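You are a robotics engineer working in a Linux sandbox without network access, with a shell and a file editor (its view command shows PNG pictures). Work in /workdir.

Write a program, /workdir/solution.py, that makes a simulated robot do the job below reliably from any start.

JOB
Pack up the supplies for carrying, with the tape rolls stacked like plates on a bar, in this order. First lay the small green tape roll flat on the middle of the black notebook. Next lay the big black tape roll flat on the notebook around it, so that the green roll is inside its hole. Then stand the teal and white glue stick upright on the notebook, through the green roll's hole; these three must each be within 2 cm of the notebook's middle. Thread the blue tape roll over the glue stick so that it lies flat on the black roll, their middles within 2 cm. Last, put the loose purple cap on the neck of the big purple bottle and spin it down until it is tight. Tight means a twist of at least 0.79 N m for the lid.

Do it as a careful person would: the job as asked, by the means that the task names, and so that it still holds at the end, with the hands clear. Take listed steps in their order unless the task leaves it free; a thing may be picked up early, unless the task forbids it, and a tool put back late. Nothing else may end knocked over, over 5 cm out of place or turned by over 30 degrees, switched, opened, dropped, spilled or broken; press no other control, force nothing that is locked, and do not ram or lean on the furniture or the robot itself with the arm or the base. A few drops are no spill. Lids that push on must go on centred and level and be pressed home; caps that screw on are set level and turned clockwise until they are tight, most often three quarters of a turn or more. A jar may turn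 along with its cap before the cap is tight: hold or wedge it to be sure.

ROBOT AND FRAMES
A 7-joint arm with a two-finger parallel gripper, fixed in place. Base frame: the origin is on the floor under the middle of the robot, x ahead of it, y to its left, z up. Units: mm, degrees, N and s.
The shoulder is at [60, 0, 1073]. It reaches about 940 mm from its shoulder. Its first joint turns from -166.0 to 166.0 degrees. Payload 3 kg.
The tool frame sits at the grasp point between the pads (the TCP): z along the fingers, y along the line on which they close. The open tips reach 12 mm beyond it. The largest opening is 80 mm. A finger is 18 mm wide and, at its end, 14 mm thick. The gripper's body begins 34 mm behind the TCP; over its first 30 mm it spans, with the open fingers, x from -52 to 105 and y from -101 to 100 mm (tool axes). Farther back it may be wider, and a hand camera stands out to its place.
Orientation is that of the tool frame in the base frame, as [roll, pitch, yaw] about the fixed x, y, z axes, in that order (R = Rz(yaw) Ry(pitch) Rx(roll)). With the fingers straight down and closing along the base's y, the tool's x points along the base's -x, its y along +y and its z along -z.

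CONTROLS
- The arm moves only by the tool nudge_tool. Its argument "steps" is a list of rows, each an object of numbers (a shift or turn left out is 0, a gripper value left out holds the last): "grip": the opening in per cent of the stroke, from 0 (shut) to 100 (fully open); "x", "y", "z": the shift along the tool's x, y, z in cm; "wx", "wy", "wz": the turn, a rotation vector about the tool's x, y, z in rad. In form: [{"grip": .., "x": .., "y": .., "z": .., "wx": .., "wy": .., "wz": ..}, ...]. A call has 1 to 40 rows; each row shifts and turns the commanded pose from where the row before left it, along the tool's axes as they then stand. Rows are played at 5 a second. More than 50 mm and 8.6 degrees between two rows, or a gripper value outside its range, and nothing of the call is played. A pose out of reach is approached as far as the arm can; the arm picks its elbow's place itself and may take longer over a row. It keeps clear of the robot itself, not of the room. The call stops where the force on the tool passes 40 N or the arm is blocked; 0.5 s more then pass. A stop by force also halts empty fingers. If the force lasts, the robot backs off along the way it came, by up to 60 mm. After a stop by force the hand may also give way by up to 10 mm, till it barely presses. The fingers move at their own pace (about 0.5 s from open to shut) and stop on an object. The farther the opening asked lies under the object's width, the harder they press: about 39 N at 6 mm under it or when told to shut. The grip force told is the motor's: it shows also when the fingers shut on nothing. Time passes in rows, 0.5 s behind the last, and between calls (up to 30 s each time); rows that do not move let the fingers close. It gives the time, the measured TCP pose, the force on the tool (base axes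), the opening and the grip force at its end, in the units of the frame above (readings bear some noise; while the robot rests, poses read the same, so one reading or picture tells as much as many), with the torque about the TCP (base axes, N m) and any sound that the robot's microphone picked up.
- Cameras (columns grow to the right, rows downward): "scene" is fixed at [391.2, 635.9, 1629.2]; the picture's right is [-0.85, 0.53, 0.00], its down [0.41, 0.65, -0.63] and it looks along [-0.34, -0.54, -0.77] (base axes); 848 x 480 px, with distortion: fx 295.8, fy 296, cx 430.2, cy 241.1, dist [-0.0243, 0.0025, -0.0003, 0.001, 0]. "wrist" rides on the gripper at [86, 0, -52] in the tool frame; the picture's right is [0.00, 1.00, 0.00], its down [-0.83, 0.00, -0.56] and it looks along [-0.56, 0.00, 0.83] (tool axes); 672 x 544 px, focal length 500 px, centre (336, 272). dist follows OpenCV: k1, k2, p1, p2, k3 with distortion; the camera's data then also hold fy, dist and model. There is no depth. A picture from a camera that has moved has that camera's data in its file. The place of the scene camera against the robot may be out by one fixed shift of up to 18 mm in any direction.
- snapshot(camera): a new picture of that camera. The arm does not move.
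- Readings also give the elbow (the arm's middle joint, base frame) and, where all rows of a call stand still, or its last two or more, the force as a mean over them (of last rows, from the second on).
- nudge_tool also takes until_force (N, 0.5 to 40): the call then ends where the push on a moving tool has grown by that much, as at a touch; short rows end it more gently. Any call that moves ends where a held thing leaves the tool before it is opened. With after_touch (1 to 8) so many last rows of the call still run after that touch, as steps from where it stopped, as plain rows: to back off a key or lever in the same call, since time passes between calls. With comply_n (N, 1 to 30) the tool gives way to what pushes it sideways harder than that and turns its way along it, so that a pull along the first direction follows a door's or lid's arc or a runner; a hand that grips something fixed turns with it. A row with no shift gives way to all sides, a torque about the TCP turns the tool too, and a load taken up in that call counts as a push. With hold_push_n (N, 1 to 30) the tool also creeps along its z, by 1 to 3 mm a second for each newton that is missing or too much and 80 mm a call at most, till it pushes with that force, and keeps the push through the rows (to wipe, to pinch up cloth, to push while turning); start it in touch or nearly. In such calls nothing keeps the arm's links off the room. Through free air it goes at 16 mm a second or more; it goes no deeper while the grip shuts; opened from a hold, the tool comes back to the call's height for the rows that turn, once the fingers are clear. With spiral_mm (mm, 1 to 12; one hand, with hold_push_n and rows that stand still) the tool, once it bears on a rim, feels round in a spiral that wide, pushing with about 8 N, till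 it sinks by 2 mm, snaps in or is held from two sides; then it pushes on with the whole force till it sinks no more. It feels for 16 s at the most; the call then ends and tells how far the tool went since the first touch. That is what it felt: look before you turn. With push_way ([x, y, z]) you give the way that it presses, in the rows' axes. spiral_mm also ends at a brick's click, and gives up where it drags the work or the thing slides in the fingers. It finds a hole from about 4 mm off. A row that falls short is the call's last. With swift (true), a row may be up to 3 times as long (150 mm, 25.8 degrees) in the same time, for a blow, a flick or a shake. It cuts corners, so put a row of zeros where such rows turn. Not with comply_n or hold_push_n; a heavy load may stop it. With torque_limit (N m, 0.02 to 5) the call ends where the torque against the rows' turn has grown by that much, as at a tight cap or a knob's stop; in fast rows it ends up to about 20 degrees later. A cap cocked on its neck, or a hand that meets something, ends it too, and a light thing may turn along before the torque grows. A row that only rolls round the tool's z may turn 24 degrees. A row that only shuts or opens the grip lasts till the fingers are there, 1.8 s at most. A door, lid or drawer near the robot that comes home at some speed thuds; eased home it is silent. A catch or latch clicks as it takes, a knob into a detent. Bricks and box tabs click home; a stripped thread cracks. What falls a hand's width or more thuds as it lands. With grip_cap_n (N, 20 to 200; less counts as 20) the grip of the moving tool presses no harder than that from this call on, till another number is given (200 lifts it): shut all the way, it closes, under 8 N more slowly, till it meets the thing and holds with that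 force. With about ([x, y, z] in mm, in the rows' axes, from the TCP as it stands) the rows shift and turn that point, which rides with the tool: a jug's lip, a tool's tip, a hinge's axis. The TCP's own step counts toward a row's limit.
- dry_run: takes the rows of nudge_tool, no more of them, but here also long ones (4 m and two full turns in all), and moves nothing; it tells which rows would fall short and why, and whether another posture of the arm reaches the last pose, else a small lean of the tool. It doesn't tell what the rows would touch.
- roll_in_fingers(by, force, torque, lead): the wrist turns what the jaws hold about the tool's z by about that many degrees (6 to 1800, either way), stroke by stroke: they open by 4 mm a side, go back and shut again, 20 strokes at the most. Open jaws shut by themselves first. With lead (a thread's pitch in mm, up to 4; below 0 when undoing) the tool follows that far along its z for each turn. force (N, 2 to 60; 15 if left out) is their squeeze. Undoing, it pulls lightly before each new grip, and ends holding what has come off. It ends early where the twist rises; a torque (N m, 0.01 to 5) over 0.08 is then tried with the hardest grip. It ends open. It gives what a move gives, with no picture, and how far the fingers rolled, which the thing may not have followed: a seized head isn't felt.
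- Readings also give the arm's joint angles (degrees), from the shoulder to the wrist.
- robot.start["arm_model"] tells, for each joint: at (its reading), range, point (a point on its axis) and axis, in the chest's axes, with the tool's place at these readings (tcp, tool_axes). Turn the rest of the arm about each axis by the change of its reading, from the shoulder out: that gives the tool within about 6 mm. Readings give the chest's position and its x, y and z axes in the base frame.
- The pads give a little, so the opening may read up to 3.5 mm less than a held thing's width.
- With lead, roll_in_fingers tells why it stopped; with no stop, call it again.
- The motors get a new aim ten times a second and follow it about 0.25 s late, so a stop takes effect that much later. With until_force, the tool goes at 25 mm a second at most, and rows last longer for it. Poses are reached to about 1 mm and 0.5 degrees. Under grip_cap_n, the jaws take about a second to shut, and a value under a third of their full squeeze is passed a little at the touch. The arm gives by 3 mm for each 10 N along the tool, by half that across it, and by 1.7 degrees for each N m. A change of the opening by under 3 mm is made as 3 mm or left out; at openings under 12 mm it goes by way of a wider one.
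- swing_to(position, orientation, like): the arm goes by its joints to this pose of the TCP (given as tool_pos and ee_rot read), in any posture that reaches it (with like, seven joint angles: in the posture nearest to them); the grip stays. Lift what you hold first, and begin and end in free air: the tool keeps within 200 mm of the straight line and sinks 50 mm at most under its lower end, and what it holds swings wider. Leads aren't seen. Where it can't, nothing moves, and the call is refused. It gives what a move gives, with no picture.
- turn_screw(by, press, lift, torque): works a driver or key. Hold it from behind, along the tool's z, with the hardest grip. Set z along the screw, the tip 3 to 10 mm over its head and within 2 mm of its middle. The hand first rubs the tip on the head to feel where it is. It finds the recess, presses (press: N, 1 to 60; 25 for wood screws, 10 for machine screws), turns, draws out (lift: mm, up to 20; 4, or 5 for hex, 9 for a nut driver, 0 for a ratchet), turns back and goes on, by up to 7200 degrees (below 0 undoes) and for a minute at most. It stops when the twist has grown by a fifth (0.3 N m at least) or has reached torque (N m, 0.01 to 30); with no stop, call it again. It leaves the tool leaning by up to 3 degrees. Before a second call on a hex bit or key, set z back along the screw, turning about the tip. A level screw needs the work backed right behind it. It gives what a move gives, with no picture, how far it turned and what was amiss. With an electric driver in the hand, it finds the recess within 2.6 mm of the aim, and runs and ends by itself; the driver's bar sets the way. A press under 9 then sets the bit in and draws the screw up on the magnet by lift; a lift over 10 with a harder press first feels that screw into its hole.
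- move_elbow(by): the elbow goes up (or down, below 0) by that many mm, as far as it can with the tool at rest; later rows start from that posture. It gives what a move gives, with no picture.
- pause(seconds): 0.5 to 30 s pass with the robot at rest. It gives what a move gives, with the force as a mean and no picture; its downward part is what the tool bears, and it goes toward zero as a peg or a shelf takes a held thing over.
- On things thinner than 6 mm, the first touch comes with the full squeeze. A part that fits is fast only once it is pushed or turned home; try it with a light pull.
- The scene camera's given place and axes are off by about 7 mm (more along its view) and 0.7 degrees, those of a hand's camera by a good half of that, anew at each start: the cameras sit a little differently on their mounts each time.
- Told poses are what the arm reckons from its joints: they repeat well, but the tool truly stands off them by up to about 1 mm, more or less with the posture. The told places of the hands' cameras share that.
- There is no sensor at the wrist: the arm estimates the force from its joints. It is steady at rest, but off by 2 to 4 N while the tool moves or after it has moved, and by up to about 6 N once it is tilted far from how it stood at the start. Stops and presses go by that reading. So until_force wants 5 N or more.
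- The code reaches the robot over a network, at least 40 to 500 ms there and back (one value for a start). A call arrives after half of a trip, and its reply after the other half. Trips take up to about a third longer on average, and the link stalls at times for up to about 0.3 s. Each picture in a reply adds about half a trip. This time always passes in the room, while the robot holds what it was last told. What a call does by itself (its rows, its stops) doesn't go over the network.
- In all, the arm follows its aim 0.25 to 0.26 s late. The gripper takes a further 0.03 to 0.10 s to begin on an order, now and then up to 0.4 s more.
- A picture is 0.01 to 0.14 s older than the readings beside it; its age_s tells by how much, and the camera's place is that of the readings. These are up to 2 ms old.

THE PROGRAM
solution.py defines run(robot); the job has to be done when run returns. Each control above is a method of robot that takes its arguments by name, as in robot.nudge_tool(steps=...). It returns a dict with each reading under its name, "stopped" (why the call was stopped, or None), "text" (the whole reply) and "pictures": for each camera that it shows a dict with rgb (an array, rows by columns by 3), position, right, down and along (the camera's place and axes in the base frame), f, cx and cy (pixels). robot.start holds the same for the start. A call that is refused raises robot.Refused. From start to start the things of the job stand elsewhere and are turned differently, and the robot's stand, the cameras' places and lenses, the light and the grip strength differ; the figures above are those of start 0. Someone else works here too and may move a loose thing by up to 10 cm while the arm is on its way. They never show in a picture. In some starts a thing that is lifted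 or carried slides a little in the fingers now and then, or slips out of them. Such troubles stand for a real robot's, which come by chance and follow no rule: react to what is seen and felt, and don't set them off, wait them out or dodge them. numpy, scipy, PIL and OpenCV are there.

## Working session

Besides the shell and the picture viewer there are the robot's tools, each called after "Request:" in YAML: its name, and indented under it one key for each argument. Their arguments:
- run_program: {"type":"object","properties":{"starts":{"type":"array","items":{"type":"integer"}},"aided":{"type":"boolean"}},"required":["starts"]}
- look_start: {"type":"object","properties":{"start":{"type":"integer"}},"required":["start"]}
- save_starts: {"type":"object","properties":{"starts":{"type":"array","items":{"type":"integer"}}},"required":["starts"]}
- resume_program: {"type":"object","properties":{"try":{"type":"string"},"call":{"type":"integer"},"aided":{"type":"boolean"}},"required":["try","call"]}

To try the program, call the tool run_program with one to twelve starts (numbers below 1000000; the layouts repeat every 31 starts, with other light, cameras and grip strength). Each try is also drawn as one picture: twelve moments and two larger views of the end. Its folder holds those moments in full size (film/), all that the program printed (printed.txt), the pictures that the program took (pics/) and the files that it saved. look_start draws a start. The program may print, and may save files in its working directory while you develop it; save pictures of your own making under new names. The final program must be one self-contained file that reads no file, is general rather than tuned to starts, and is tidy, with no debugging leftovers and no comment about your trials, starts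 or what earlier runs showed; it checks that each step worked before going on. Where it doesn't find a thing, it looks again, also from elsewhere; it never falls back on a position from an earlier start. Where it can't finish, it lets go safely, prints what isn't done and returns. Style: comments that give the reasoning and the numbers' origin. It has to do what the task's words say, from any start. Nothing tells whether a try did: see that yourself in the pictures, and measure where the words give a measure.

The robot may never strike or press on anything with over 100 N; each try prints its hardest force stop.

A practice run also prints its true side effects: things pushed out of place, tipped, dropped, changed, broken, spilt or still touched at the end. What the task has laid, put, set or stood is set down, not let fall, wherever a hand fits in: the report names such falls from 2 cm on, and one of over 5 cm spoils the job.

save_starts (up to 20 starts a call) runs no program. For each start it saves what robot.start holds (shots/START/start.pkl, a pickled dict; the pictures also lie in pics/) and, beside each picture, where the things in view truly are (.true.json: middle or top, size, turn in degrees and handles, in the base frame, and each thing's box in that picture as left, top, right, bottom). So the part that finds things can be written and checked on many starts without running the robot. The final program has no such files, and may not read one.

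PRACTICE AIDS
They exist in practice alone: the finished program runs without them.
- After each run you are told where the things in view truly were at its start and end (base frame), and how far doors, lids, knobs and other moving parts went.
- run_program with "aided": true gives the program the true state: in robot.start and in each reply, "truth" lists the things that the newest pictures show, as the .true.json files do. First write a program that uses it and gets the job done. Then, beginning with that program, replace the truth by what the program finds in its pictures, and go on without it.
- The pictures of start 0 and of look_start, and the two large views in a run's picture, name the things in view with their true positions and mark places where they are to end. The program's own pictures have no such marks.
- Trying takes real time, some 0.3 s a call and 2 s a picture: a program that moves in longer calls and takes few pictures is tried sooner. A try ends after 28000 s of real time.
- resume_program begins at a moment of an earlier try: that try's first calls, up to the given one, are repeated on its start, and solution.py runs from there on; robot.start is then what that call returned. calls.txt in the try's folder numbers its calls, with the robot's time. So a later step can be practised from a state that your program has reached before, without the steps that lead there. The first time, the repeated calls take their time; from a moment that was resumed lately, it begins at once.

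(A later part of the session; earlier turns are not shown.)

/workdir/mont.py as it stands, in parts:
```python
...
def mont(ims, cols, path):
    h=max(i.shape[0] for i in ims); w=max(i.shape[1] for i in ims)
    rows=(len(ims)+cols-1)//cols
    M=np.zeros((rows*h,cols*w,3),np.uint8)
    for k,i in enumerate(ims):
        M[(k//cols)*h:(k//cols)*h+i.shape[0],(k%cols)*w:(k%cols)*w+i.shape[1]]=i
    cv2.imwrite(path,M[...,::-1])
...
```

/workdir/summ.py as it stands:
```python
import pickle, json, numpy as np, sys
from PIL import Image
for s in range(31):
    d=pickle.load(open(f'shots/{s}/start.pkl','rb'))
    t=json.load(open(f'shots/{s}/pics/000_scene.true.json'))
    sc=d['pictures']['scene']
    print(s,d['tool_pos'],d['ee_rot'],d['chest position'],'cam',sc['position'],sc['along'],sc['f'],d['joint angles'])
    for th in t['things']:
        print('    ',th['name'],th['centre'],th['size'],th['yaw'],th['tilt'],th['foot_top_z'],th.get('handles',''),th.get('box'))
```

View /workdir/start0/pics/000_scene.png

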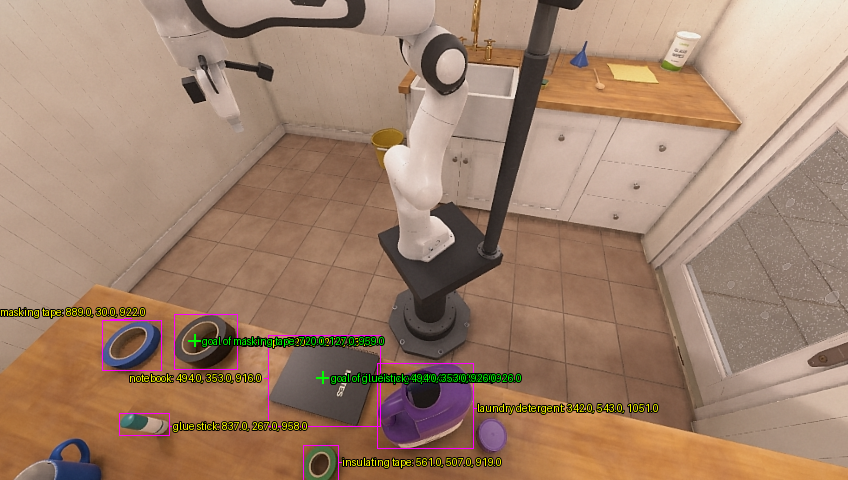

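View /workdir/start0/pics/000_wrist.png

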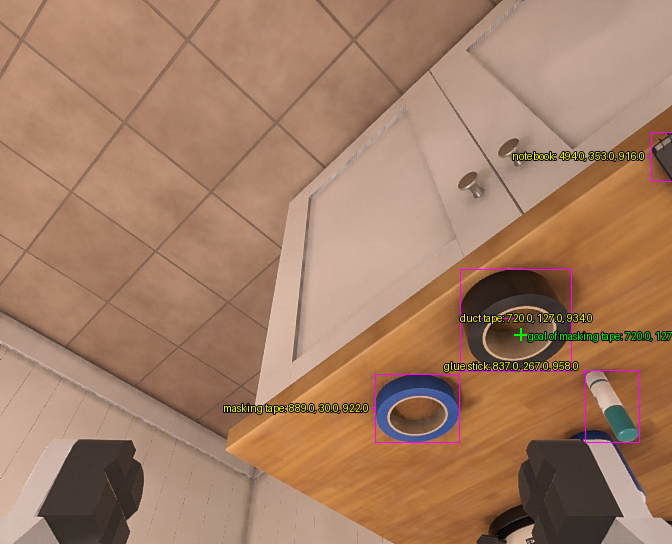

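```bash
cd /workdir && cat mont.py && ls runs && python -c "
import pickle,numpy as np
from mont import mont
for s in (6,19):
    L=pickle.load(open(f'runs/017_start{s}/log.pkl','rb'))
    ims=[r['pictures']['wrist']['rgb'] for n,k,r in L if n=='snapshot']
    mont(ims,3,f'v/sv{s}.png')
    print(s,[ (n,r.get('time')) for n,k,r in L])
    print({k:v for k,v in L[-1][2]['pictures']['wrist'].items() if k!='rgb'})
"; python summ.py | head -80
```

```text
import pickle, numpy as np, sys, cv2
def mont(ims, cols, path):
    h=max(i.shape[0] for i in ims); w=max(i.shape[1] for i in ims)
    rows=(len(ims)+cols-1)//cols
    M=np.zeros((rows*h,cols*w,3),np.uint8)
    for k,i in enumerate(ims):
        M[(k//cols)*h:(k//cols)*h+i.shape[0],(k%cols)*w:(k%cols)*w+i.shape[1]]=i
    cv2.imwrite(path,M[...,::-1])
if __name__=='__main__':
    for g in range(0,31,6):
        ims=[]
        for s in range(g,min(g+6,31)):
            d=pickle.load(open(f'shots/{s}/start.pkl','rb'))
            im=d['pictures']['scene']['rgb'].copy()
            cv2.putText(im,str(s),(5,25),0,1,(255,0,0),2)
            ims.append(im)
        mont(ims,2,f'v/sc{g}.png')
003_start4
004_start4
005_start6
006_start6
007_start6
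008_start6
009_start6
010_start6
011_start6
012_start6
013_start6
014_start6
015_start6
016_start6
017_start19
017_start6
6 [('start', 0.0), ('nudge_tool', 1.1), ('nudge_tool', 5.4), ('snapshot', None), ('nudge_tool', 7.9), ('snapshot', None), ('nudge_tool', 11.1), ('snapshot', None), ('nudge_tool', 13.8), ('snapshot', None), ('nudge_tool', 16.4), ('snapshot', None), ('nudge_tool', 19.7), ('snapshot', None)]
{'position': array([ 238.1, -305. , 1422.9]), 'right': array([ 0.8665,  0.4993, -0.0011]), 'down': array([ 0.4488, -0.7777,  0.44  ]), 'along': array([ 0.2188, -0.3817, -0.898 ]), 'f': 499.6, 'cx': 336.0, 'cy': 272.0, 'age_s': 0.024}
19 [('start', 0.0), ('nudge_tool', 0.9), ('nudge_tool', 4.9), ('snapshot', None), ('nudge_tool', 6.8), ('snapshot', None), ('nudge_tool', 8.8), ('snapshot', None), ('nudge_tool', 10.7), ('snapshot', None), ('nudge_tool', 12.6), ('snapshot', None), ('nudge_tool', 14.4), ('snapshot', None)]
{'position': array([ 235.6, -305.5, 1423.7]), 'right': array([ 0.868 ,  0.4965, -0.0016]), 'down': array([ 0.4457, -0.7778,  0.4432]), 'along': array([ 0.2188, -0.3855, -0.8964]), 'f': 499.6, 'cx': 336.0, 'cy': 272.0, 'age_s': 0.017}
0 [430.3, -81.6, 1334.7] [180.0, 0.0, 180.0] [-0.0, -0.1, 1073.3] cam [ 391.2  635.9 1629.2] [-0.3381 -0.5353 -0.774 ] 295.8 [-3.4, -27.5, -6.1, 107.0, -2.9, 100.5, -9.4]
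     insulating tape [561.0, 507.0, 919.0] [62.0, 62.0, 19.0] 53.0 0 [910.0, 929.0]  [303, 445, 338, 485]
     notebook [494.0, 353.0, 916.0] [155.0, 210.0, 13.0] 45.0 0 [910.0, 923.0]  [268, 335, 380, 426]
     duct tape [720.0, 127.0, 934.0] [115.0, 115.0, 48.0] -78.0 0 [910.0, 958.0]  [174, 314, 237, 369]
     glue stick [837.0, 267.0, 958.0] [25.0, 24.0, 97.0] 46.0 0 [910.0, 1007.0]  [119, 413, 169, 435]
     masking tape [889.0, 30.0, 922.0] [112.0, 112.0, 25.0] -123.0 0 [910.0, 935.0]  [102, 320, 161, 370]
     laundry detergent [342.0, 543.0, 1051.0] [165.0, 92.0, 283.0] -14.0 0 [910.0, 1193.0] [[407.0, 527.0, 1073.0]] [377, 363, 473, 448]
1 [358.8, 271.7, 1426.4] [-179.9, 0.2, -180.0] [-0.1, -0.1, 1072.8] cam [ 236.3 -479.8 1486.4] [ 0.6259  0.7707 -0.1197] 309.0 [28.7, -14.9, 10.1, 80.2, 2.7, 114.4, 39.5]
     insulating tape [168.0, 478.0, 919.0] [62.0, 62.0, 19.0] -134.0 0 [910.0, 929.0]  [155, 420, 187, 446]
     notebook [463.0, 357.0, 916.0] [155.0, 210.0, 13.0] 149.0 0 [910.0, 923.0]  [259, 387, 337, 445]
     duct tape [769.0, 321.0, 934.0] [115.0, 115.0, 48.0] 165.0 0 [910.0, 958.0]  [383, 360, 418, 392]
     glue stick [526.0, 195.0, 958.0] [25.0, 24.0, 97.0] -96.0 0 [910.0, 1007.0]  [342, 399, 354, 440]
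     masking tape [817.0, 30.0, 922.0] [112.0, 112.0, 25.0] -175.0 0 [910.0, 935.0]  [455, 400, 497, 438]
     laundry detergent [349.0, 572.0, 1051.0] [165.0, 92.0, 283.0] -51.0 0 [910.0, 1193.0] [[390.0, 520.0, 1073.0]] [212, 313, 271, 404]
2 [120.3, 392.7, 1413.9] [-180.0, 0.0, -180.0] [-0.0, -0.1, 1073.0] cam [ 406.6 -629.  1635.4] [ 0.255   0.8035 -0.5379] 347.5 [73.9, -17.3, 5.3, 85.0, 1.7, 112.3, 79.6]
     insulating tape [505.0, 420.0, 919.0] [62.0, 62.0, 19.0] -73.0 0 [910.0, 929.0]  [358, 246, 375, 261]
     notebook [652.0, 215.0, 916.0] [155.0, 210.0, 13.0] 137.0 0 [910.0, 923.0]  [385, 257, 455, 309]
     duct tape [824.0, 329.0, 934.0] [115.0, 115.0, 48.0] -169.0 0 [910.0, 958.0]  [442, 235, 475, 264]
     glue stick [438.0, 286.0, 958.0] [25.0, 24.0, 97.0] -156.0 0 [910.0, 1007.0]  [345, 256, 356, 284]
     masking tape [782.0, 37.0, 922.0] [112.0, 112.0, 25.0] -89.0 0 [910.0, 935.0]  [462, 292, 502, 326]
     laundry detergent [325.0, 483.0, 1051.0] [165.0, 92.0, 283.0] -110.0 0 [910.0, 1193.0] [[301.0, 420.0, 1073.0]] [289, 188, 330, 268]
3 [237.7, 416.9, 1358.8] [-180.0, 0.0, 180.0] [0.1, 0.0, 1073.2] cam [ 211.3 -479.9 1475.3] [-0.3339  0.7703 -0.5432] 315.8 [63.4, -13.0, 2.9, 90.1, 0.7, 102.9, 66.3]
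     insulating tape [209.0, 462.0, 919.0] [62.0, 62.0, 19.0] 56.0 0 [910.0, 929.0]  [533, 232, 553, 247]
     notebook [400.0, 374.0, 916.0] [155.0, 210.0, 13.0] 23.0 0 [910.0, 923.0]  [568, 246, 656, 294]
     duct tape [700.0, 345.0, 934.0] [115.0, 115.0, 48.0] -47.0 0 [910.0, 958.0]  [709, 273, 777, 320]
     glue stick [725.0, 211.0, 958.0] [25.0, 24.0, 97.0] -64.0 0 [910.0, 1007.0]  [765, 310, 807, 349]
     masking tape [609.0, 100.0, 922.0] [112.0, 112.0, 25.0] -122.0 0 [910.0, 935.0]  [692, 339, 769, 397]
     laundry detergent [293.0, 627.0, 1051.0] [165.0, 92.0, 283.0] -27.0 0 [910.0, 1193.0] [[353.0, 597.0, 1073.0]] [549, 152, 609, 232]
4 [319.7, 260.4, 1341.7] [-180.0, 0.0, 180.0] [-0.3, -0.1, 1073.0] cam [  69.1 -489.2 1635.3] [ 0.7319  0.4137 -0.5414] 331.6 [34.7, -29.0, 6.8, 107.0, 3.4, 101.9, 41.3]
     insulating tape [338.0, 213.0, 919.0] [62.0, 62.0, 19.0] 38.0 0 [910.0, 929.0]  [230, 335, 258, 358]
     notebook [545.0, 191.0, 916.0] [155.0, 210.0, 13.0] 45.0 0 [910.0, 923.0]  [269, 281, 344, 328]
     duct tape [678.0, 32.0, 934.0] [115.0, 115.0, 48.0] 40.0 0 [910.0, 958.0]  [355, 275, 393, 311]
     glue stick [409.0, 85.0, 958.0] [25.0, 24.0, 97.0] 34.0 0 [910.0, 1007.0]  [286, 322, 304, 353]
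     masking tape [731.0, -157.0, 922.0] [112.0, 112.0, 25.0] 86.0 0 [910.0, 935.0]  [416, 290, 453, 322]
     laundry detergent [569.0, 527.0, 1051.0] [165.0, 92.0, 283.0] 123.0 0 [910.0, 1193.0] [[532.0, 583.0, 1073.0]] [206, 201, 271, 275]
     lid [212.0, 396.0, 930.0] [58.0, 58.0, 40.0] 45.0 0 [910.0, 950.0]  [142, 334, 173, 362]
5 [61.0, 381.5, 1382.7] [180.0, 0.0, -179.9] [-0.1, 0.0, 1072.9] cam [ 404. -625. 1643.] [ 0.1511  0.9562 -0.2505] 383.5 [84.8, -23.2, 3.4, 95.7, 1.4, 107.4, 88.3]
     insulating tape [364.0, 483.0, 919.0] [62.0, 62.0, 19.0] -10.0 0 [910.0, 929.0]  [353, 370, 372, 386]
     notebook [544.0, 408.0, 916.0] [155.0, 210.0, 13.0] 121.0 0 [910.0, 923.0]  [379, 364, 461, 415]
     duct tape [774.0, 356.0, 934.0] [115.0, 115.0, 48.0] 119.0 0 [910.0, 958.0]  [479, 369, 517, 405]
     glue stick [577.0, 256.0, 958.0] [25.0, 24.0, 97.0] -21.0 0 [910.0, 1007.0]  [435, 389, 446, 425]
     masking tape [793.0, 156.0, 922.0] [112.0, 112.0, 25.0] 121.0 0 [910.0, 935.0]  [507, 417, 552, 457]
     laundry detergent [431.0, 615.0, 1051.0] [165.0, 92.0, 283.0] 45.0 0 [910.0, 1193.0] [[479.0, 662.0, 1073.0]] [359, 288, 402, 368]
6 [145.7, 462.8, 1358.3] [-180.0, 0.0, -180.0] [0.2, -0.1, 1073.1] cam [ 399.5 -627.2 1476.7] [-0.0207  0.8715 -0.4899] 344.4 [76.2, -9.9, 2.8, 86.9, 0.5, 103.0, 79.1]
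     insulating tape [260.0, 397.0, 919.0] [62.0, 62.0, 19.0] -143.0 0 [910.0, 929.0]  [386, 232, 404, 245]
     notebook [509.0, 368.0, 916.0] [155.0, 210.0, 13.0] 45.0 0 [910.0, 923.0]  [433, 226, 509, 266]
     duct tape [808.0, 97.0, 934.0] [115.0, 115.0, 48.0] 58.0 0 [910.0, 958.0]  [568, 272, 620, 314]
     glue stick [473.0, 185.0, 958.0] [25.0, 24.0, 97.0] 127.0 0 [910.0, 1007.0]  [457, 247, 468, 280]
     masking tape [605.0, 133.0, 922.0] [112.0, 112.0, 25.0] -135.0 0 [910.0, 935.0]  [491, 270, 534, 303]
     laundry detergent [363.0, 499.0, 1051.0] [165.0, 92.0, 283.0] -150.0 0 [910.0, 1193.0] [[305.0, 466.0, 1073.0]] [404, 158, 451, 235]
     lid [177.0, 573.0, 930.0] [58.0, 58.0, 40.0] 45.0 0 [910.0, 950.0]  [371, 206, 387, 221]
7 [98.7, 398.4, 1398.0] [180.0, 0.0, -180.0] [0.1, -0.0, 1072.8] cam [ 401.8 -478.4 1634.8] [ 0.0703  0.8246 -0.5613] 383.0 [69.0, -18.9, 11.0, 88.9, 3.8, 109.7, 80.7]
     insulating tape [214.0, 470.0, 919.0] [62.0, 62.0, 19.0] 92.0 0 [910.0, 929.0]  [333, 259, 354, 276]
     notebook [483.0, 303.0, 916.0] [155.0, 210.0, 13.0] 61.0 0 [910.0, 923.0]  [390, 274, 480, 330]
     duct tape [833.0, 61.0, 934.0] [115.0, 115.0, 48.0] -147.0 0 [910.0, 958.0]  [568, 332, 626, 386]
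     glue stick [535.0, 140.0, 958.0] [25.0, 24.0, 97.0] -129.0 0 [910.0, 1007.0]  [457, 315, 470, 350]
     masking tape [711.0, 166.0, 922.0] [112.0, 112.0, 25.0] 77.0 0 [910.0, 935.0]  [507, 312, 555, 352]
     laundry detergent [361.0, 544.0, 1051.0] [165.0, 92.0, 283.0] 45.0 0 [910.0, 1193.0] [[408.0, 592.0, 1073.0]] [364, 180, 413, 267]
8 [392.6, 252.5, 1419.0] [180.0, 0.0, 180.0] [-0.1, 0.1, 1072.9] cam [ 211.9 -481.5 1632.8] [-0.3086  0.7071 -0.6362] 327.8 [26.4, -13.3, 8.3, 80.1, 2.1, 113.1, 35.3]
     insulating tape [218.0, 359.0, 919.0] [62.0, 62.0, 19.0] 140.0 0 [910.0, 929.0]  [527, 258, 549, 276]
     notebook [427.0, 294.0, 916.0] [155.0, 210.0, 13.0] -31.0 0 [910.0, 923.0]  [564, 272, 653, 341]
     duct tape [776.0, 321.0, 934.0] [115.0, 115.0, 48.0] -102.0 0 [910.0, 958.0]  [722, 308, 789, 358]
     glue stick [537.0, 118.0, 958.0] [25.0, 24.0, 97.0] -64.0 0 [910.0, 1007.0]  [648, 342, 679, 375]
     masking tape [661.0, -29.0, 922.0] [112.0, 112.0, 25.0] 136.0 0 [910.0, 935.0]  [695, 420, 773, 491]
     laundry detergent [187.0, 677.0, 1051.0] [165.0, 92.0, 283.0] -51.0 0 [910.0, 1193.0] [[229.0, 624.0, 1073.0]] [527, 151, 569, 226]
9 [366.4, 122.1, 1396.9] [180.0, -0.1, -180.0] [-0.0, 0.0, 1073.0] cam [ 405.6 -479.2 1634.6] [ 0.2153  0.7932 -0.5696] 355.4 [6.1, -30.5, 9.0, 98.6, 4.9, 111.6, 15.7]
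     insulating tape [101.0, 459.0, 919.0] [62.0, 62.0, 19.0] -78.0 0 [910.0, 929.0]  [244, 266, 267, 284]
     notebook [313.0, 421.0, 916.0] [155.0, 210.0, 13.0] -151.0 0 [910.0, 923.0]  [288, 247, 365, 302]
     duct tape [684.0, 389.0, 934.0] [115.0, 115.0, 48.0] 46.0 0 [910.0, 958.0]  [425, 239, 461, 272]
     glue stick [213.0, 312.0, 958.0] [25.0, 24.0, 97.0] 14.0 0 [910.0, 1007.0]  [279, 275, 297, 307]
     masking tape [549.0, 1.0, 922.0] [112.0, 112.0, 25.0] -178.0 0 [910.0, 935.0]  [411, 343, 460, 390]
     laundry detergent [184.0, 580.0, 1051.0] [165.0, 92.0, 283.0] 45.0 0 [910.0, 1193.0] [[231.0, 627.0, 1073.0]] [246, 179, 308, 264]
10 [518.1, 201.7, 1356.6] [180.0, 0.0, -180.0] [-0.2, -0.2, 1073.0] cam [  60.7 -626.3 1487.4] [ 0.4102  0.9083 -0.0823] 372.3 [19.9, -4.4, 3.6, 81.0, 0.3, 103.4, 23.6]
     insulating tape [352.0, 406.0, 919.0] [62.0, 62.0, 19.0] 76.0 0 [910.0, 929.0]  [372, 386, 393, 403]
     notebook [580.0, 368.0, 916.0] [155.0, 210.0, 13.0] 45.0 0 [910.0, 923.0]  [416, 369, 492, 404]
     duct tape [823.0, 295.0, 934.0] [115.0, 115.0, 48.0] -84.0 0 [910.0, 958.0]  [514, 359, 550, 390]
     glue stick [619.0, 104.0, 958.0] [25.0, 24.0, 97.0] -31.0 0 [910.0, 1007.0]  [511, 391, 521, 432]
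     masking tape [718.0, 47.0, 922.0] [112.0, 112.0, 25.0] -59.0 0 [910.0, 935.0]  [539, 410, 586, 446]
     laundry detergent [428.0, 515.0, 1051.0] [165.0, 92.0, 283.0] 156.0 0 [910.0, 1193.0] [[367.0, 542.0, 1073.0]] [369, 302, 419, 382]
11 [371.5, 347.7, 1324.6] [180.0, 0.0, 180.0] [-0.0, -0.0, 1073.0] cam [ 400.5 -627.9 1635.3] [ 0.0169  0.8415 -0.5399] 401.9 [47.5, -13.1, 0.6, 95.5, 0.1, 97.5, 48.1]Traceback (most recent call last):
  File "/workdir/summ.py", line 9, in <module>
    print('    ',th['name'],th['centre'],th['size'],th['yaw'],th['tilt'],th['foot_top_z'],th.get('handles',''),th.get('box'))
    ~~~~~^^^^^^^^^^^^^^^^^^^^^^^^^^^^^^^^^^^^^^^^^^^^^^^^^^^^^^^^^^^^^^^^^^^^^^^^^^^^^^^^^^^^^^^^^^^^^^^^^^^^^^^^^^^^^^^^^^^^
BrokenPipeError: [Errno 32] Broken pipe
```

View /workdir/v/sv6.png

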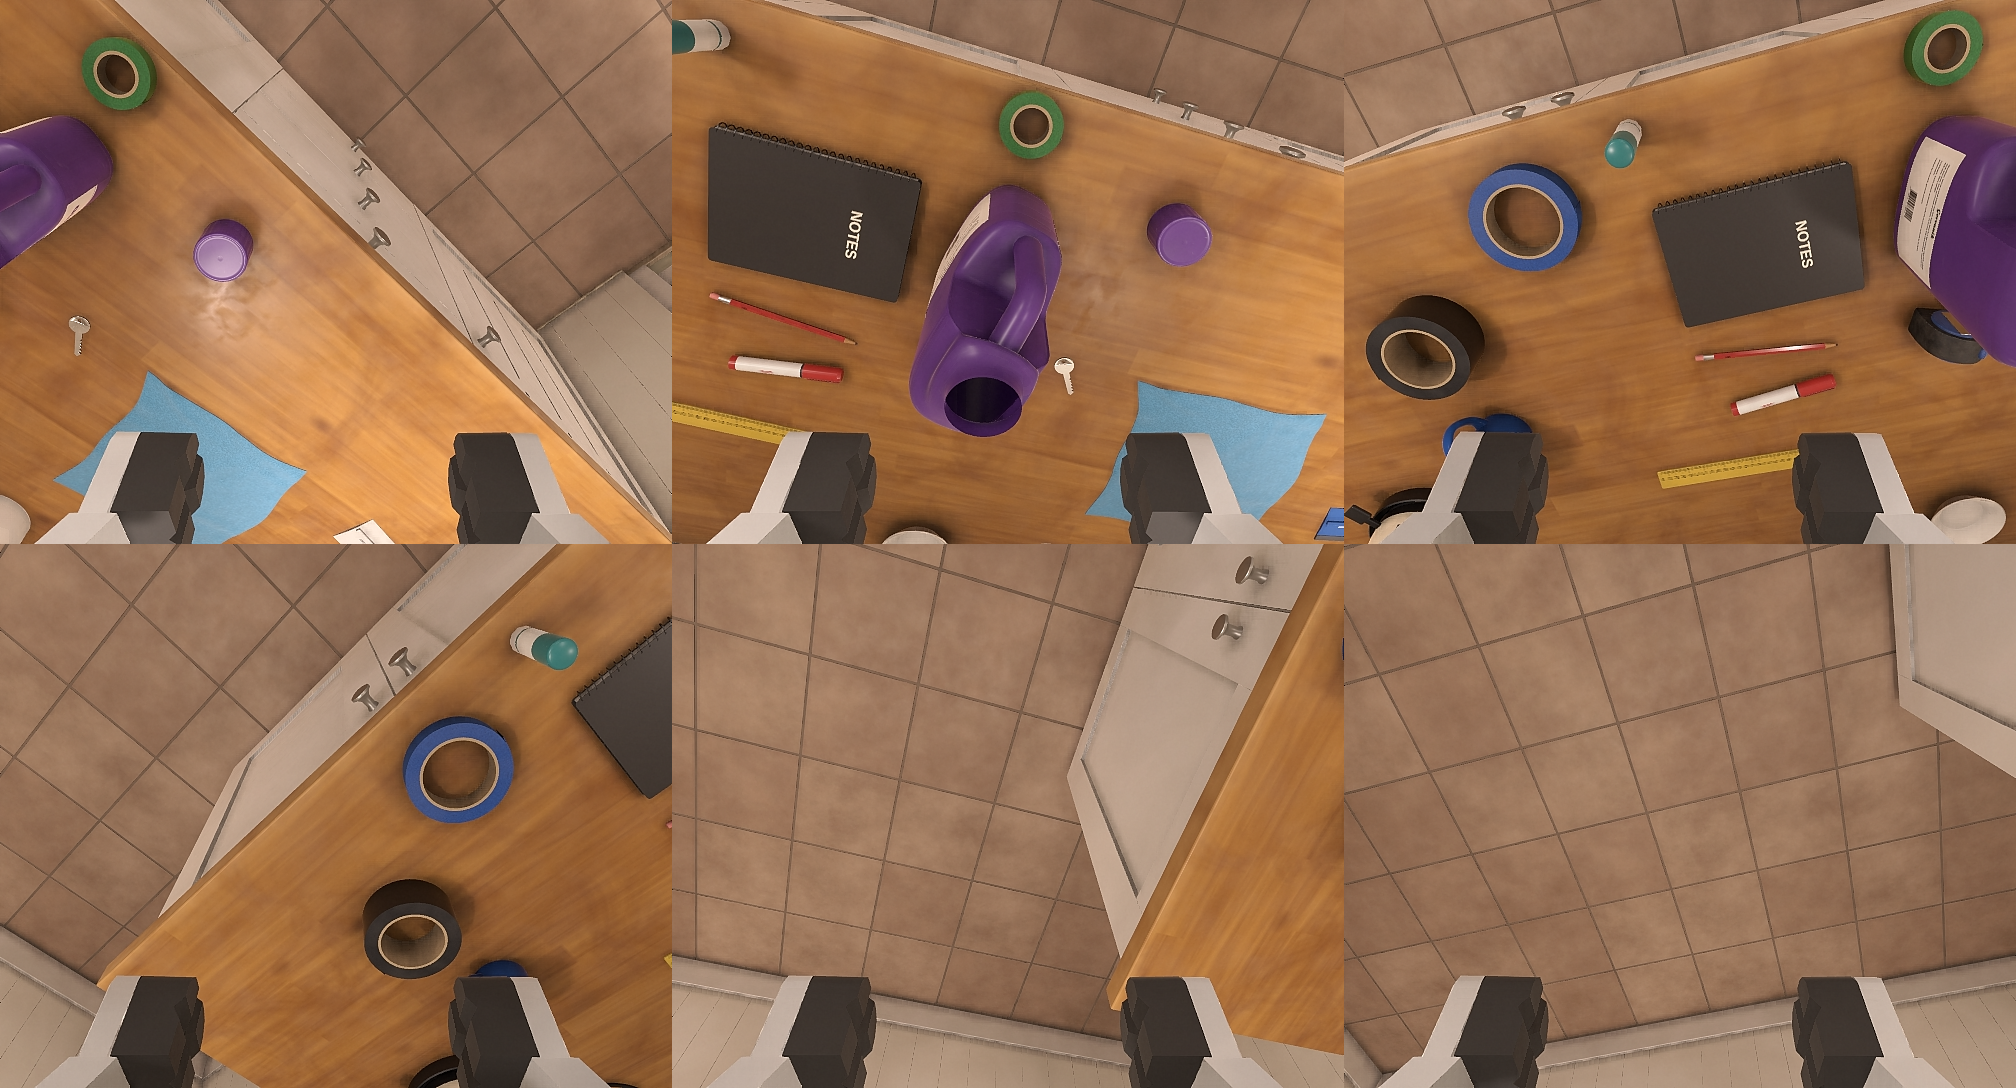

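View /workdir/v/sv19.png

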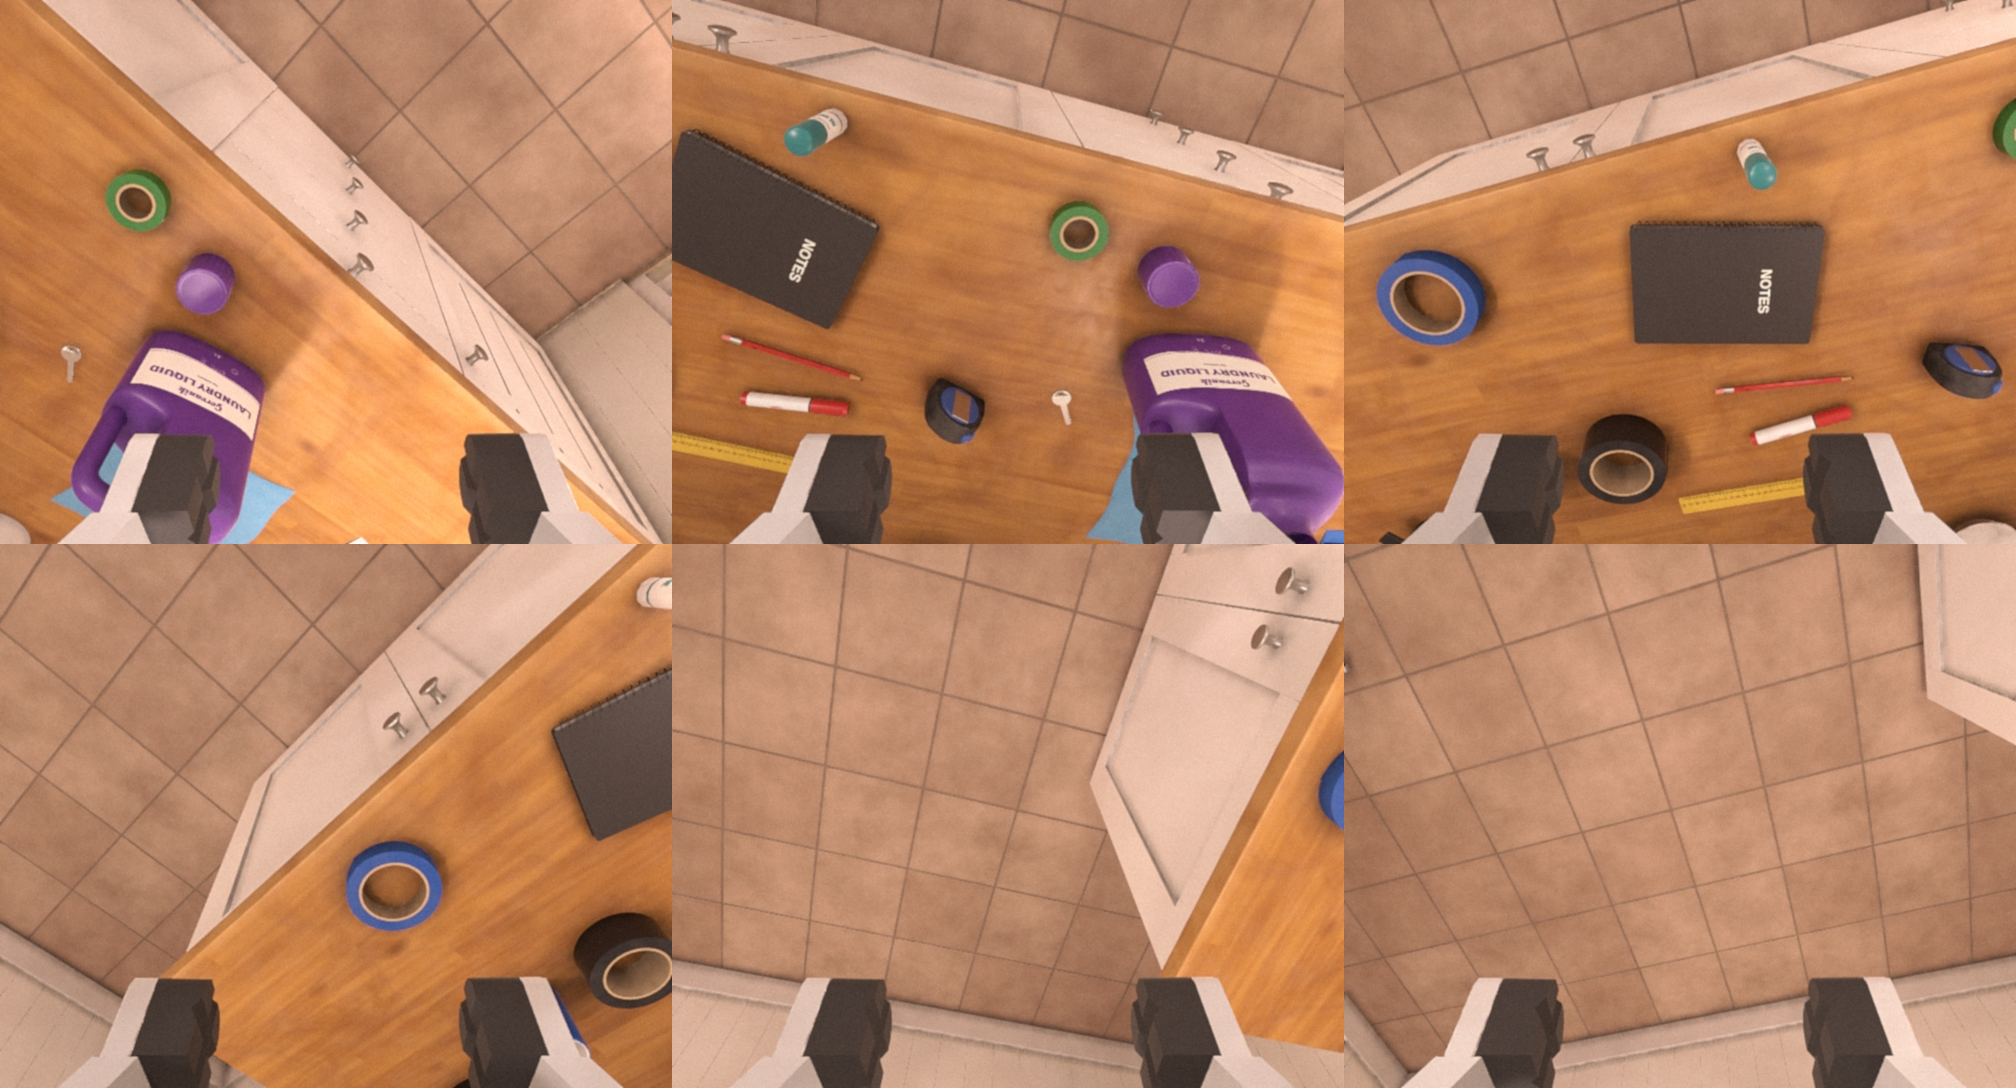

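```bash
cd /workdir && python -c "
import pickle,numpy as np
for s in range(31):
    d=pickle.load(open(f'shots/{s}/start.pkl','rb')); p=d['pictures']['wrist']
    print(s,p['f'],p['cx'],p['cy'],p.get('dist'),p['rgb'].shape,d['width'],d['tool_pos'],end=' | ')
    if s%2: print()
"; grep -h -i -E "refus" runs/*/printed.txt runs/*/calls.txt | sort | uniq -c | head; ls v | head -80
```

```text
0 499.6 336.0 272.0 None (544, 672, 3) 80.1 [430.3, -81.6, 1334.7] | 1 499.6 336.0 272.0 None (544, 672, 3) 79.9 [358.8, 271.7, 1426.4] | 
2 499.6 336.0 272.0 None (544, 672, 3) 79.9 [120.3, 392.7, 1413.9] | 3 499.6 336.0 272.0 None (544, 672, 3) 79.9 [237.7, 416.9, 1358.8] | 
4 499.6 336.0 272.0 None (544, 672, 3) 80.1 [319.7, 260.4, 1341.7] | 5 499.6 336.0 272.0 None (544, 672, 3) 80.0 [61.0, 381.5, 1382.7] | 
6 499.6 336.0 272.0 None (544, 672, 3) 80.0 [145.7, 462.8, 1358.3] | 7 499.6 336.0 272.0 None (544, 672, 3) 80.0 [98.7, 398.4, 1398.0] | 
8 499.6 336.0 272.0 None (544, 672, 3) 80.0 [392.6, 252.5, 1419.0] | 9 499.6 336.0 272.0 None (544, 672, 3) 80.0 [366.4, 122.1, 1396.9] | 
10 499.6 336.0 272.0 None (544, 672, 3) 80.0 [518.1, 201.7, 1356.6] | 11 499.6 336.0 272.0 None (544, 672, 3) 79.9 [371.5, 347.7, 1324.6] | 
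12 499.6 336.0 272.0 None (544, 672, 3) 80.0 [463.0, 33.4, 1346.9] | 13 499.6 336.0 272.0 None (544, 672, 3) 79.9 [363.9, 275.4, 1355.6] | 
14 499.6 336.0 272.0 None (544, 672, 3) 79.9 [95.7, 475.6, 1375.5] | 15 499.6 336.0 272.0 None (544, 672, 3) 79.9 [509.8, 100.0, 1343.4] | 
16 499.6 336.0 272.0 None (544, 672, 3) 80.0 [441.0, 184.8, 1339.1] | 17 499.6 336.0 272.0 None (544, 672, 3) 80.1 [393.7, -102.1, 1328.8] | 
18 499.6 336.0 272.0 None (544, 672, 3) 80.0 [133.6, 377.7, 1382.9] | 19 499.6 336.0 272.0 None (544, 672, 3) 80.0 [254.7, 413.0, 1387.2] | 
20 499.6 336.0 272.0 None (544, 672, 3) 80.0 [437.2, 156.0, 1361.8] | 21 499.6 336.0 272.0 None (544, 672, 3) 80.0 [136.5, 372.2, 1423.4] | 
22 499.6 336.0 272.0 None (544, 672, 3) 80.0 [130.5, 392.6, 1403.9] | 23 499.6 336.0 272.0 None (544, 672, 3) 79.9 [371.1, 68.8, 1384.3] | 
24 499.6 336.0 272.0 None (544, 672, 3) 80.0 [485.4, -204.0, 1347.6] | 25 499.6 336.0 272.0 None (544, 672, 3) 80.1 [214.1, 321.9, 1425.8] | 
26 499.6 336.0 272.0 None (544, 672, 3) 80.0 [373.6, 64.2, 1382.7] | 27 499.6 336.0 272.0 None (544, 672, 3) 80.2 [473.2, 107.1, 1410.9] | 
28 499.6 336.0 272.0 None (544, 672, 3) 79.9 [361.2, 257.6, 1380.3] | 29 499.6 336.0 272.0 None (544, 672, 3) 80.2 [428.1, -11.7, 1352.9] | 
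30 499.6 336.0 272.0 None (544, 672, 3) 80.0 [450.8, -10.5, 1400.0] |       1 ['Refused', 'start']
a.png
sc0.png
sc12.png
sc18.png
sc24.png
sc30.png
sc6.png
sv19.png
sv6.png
```

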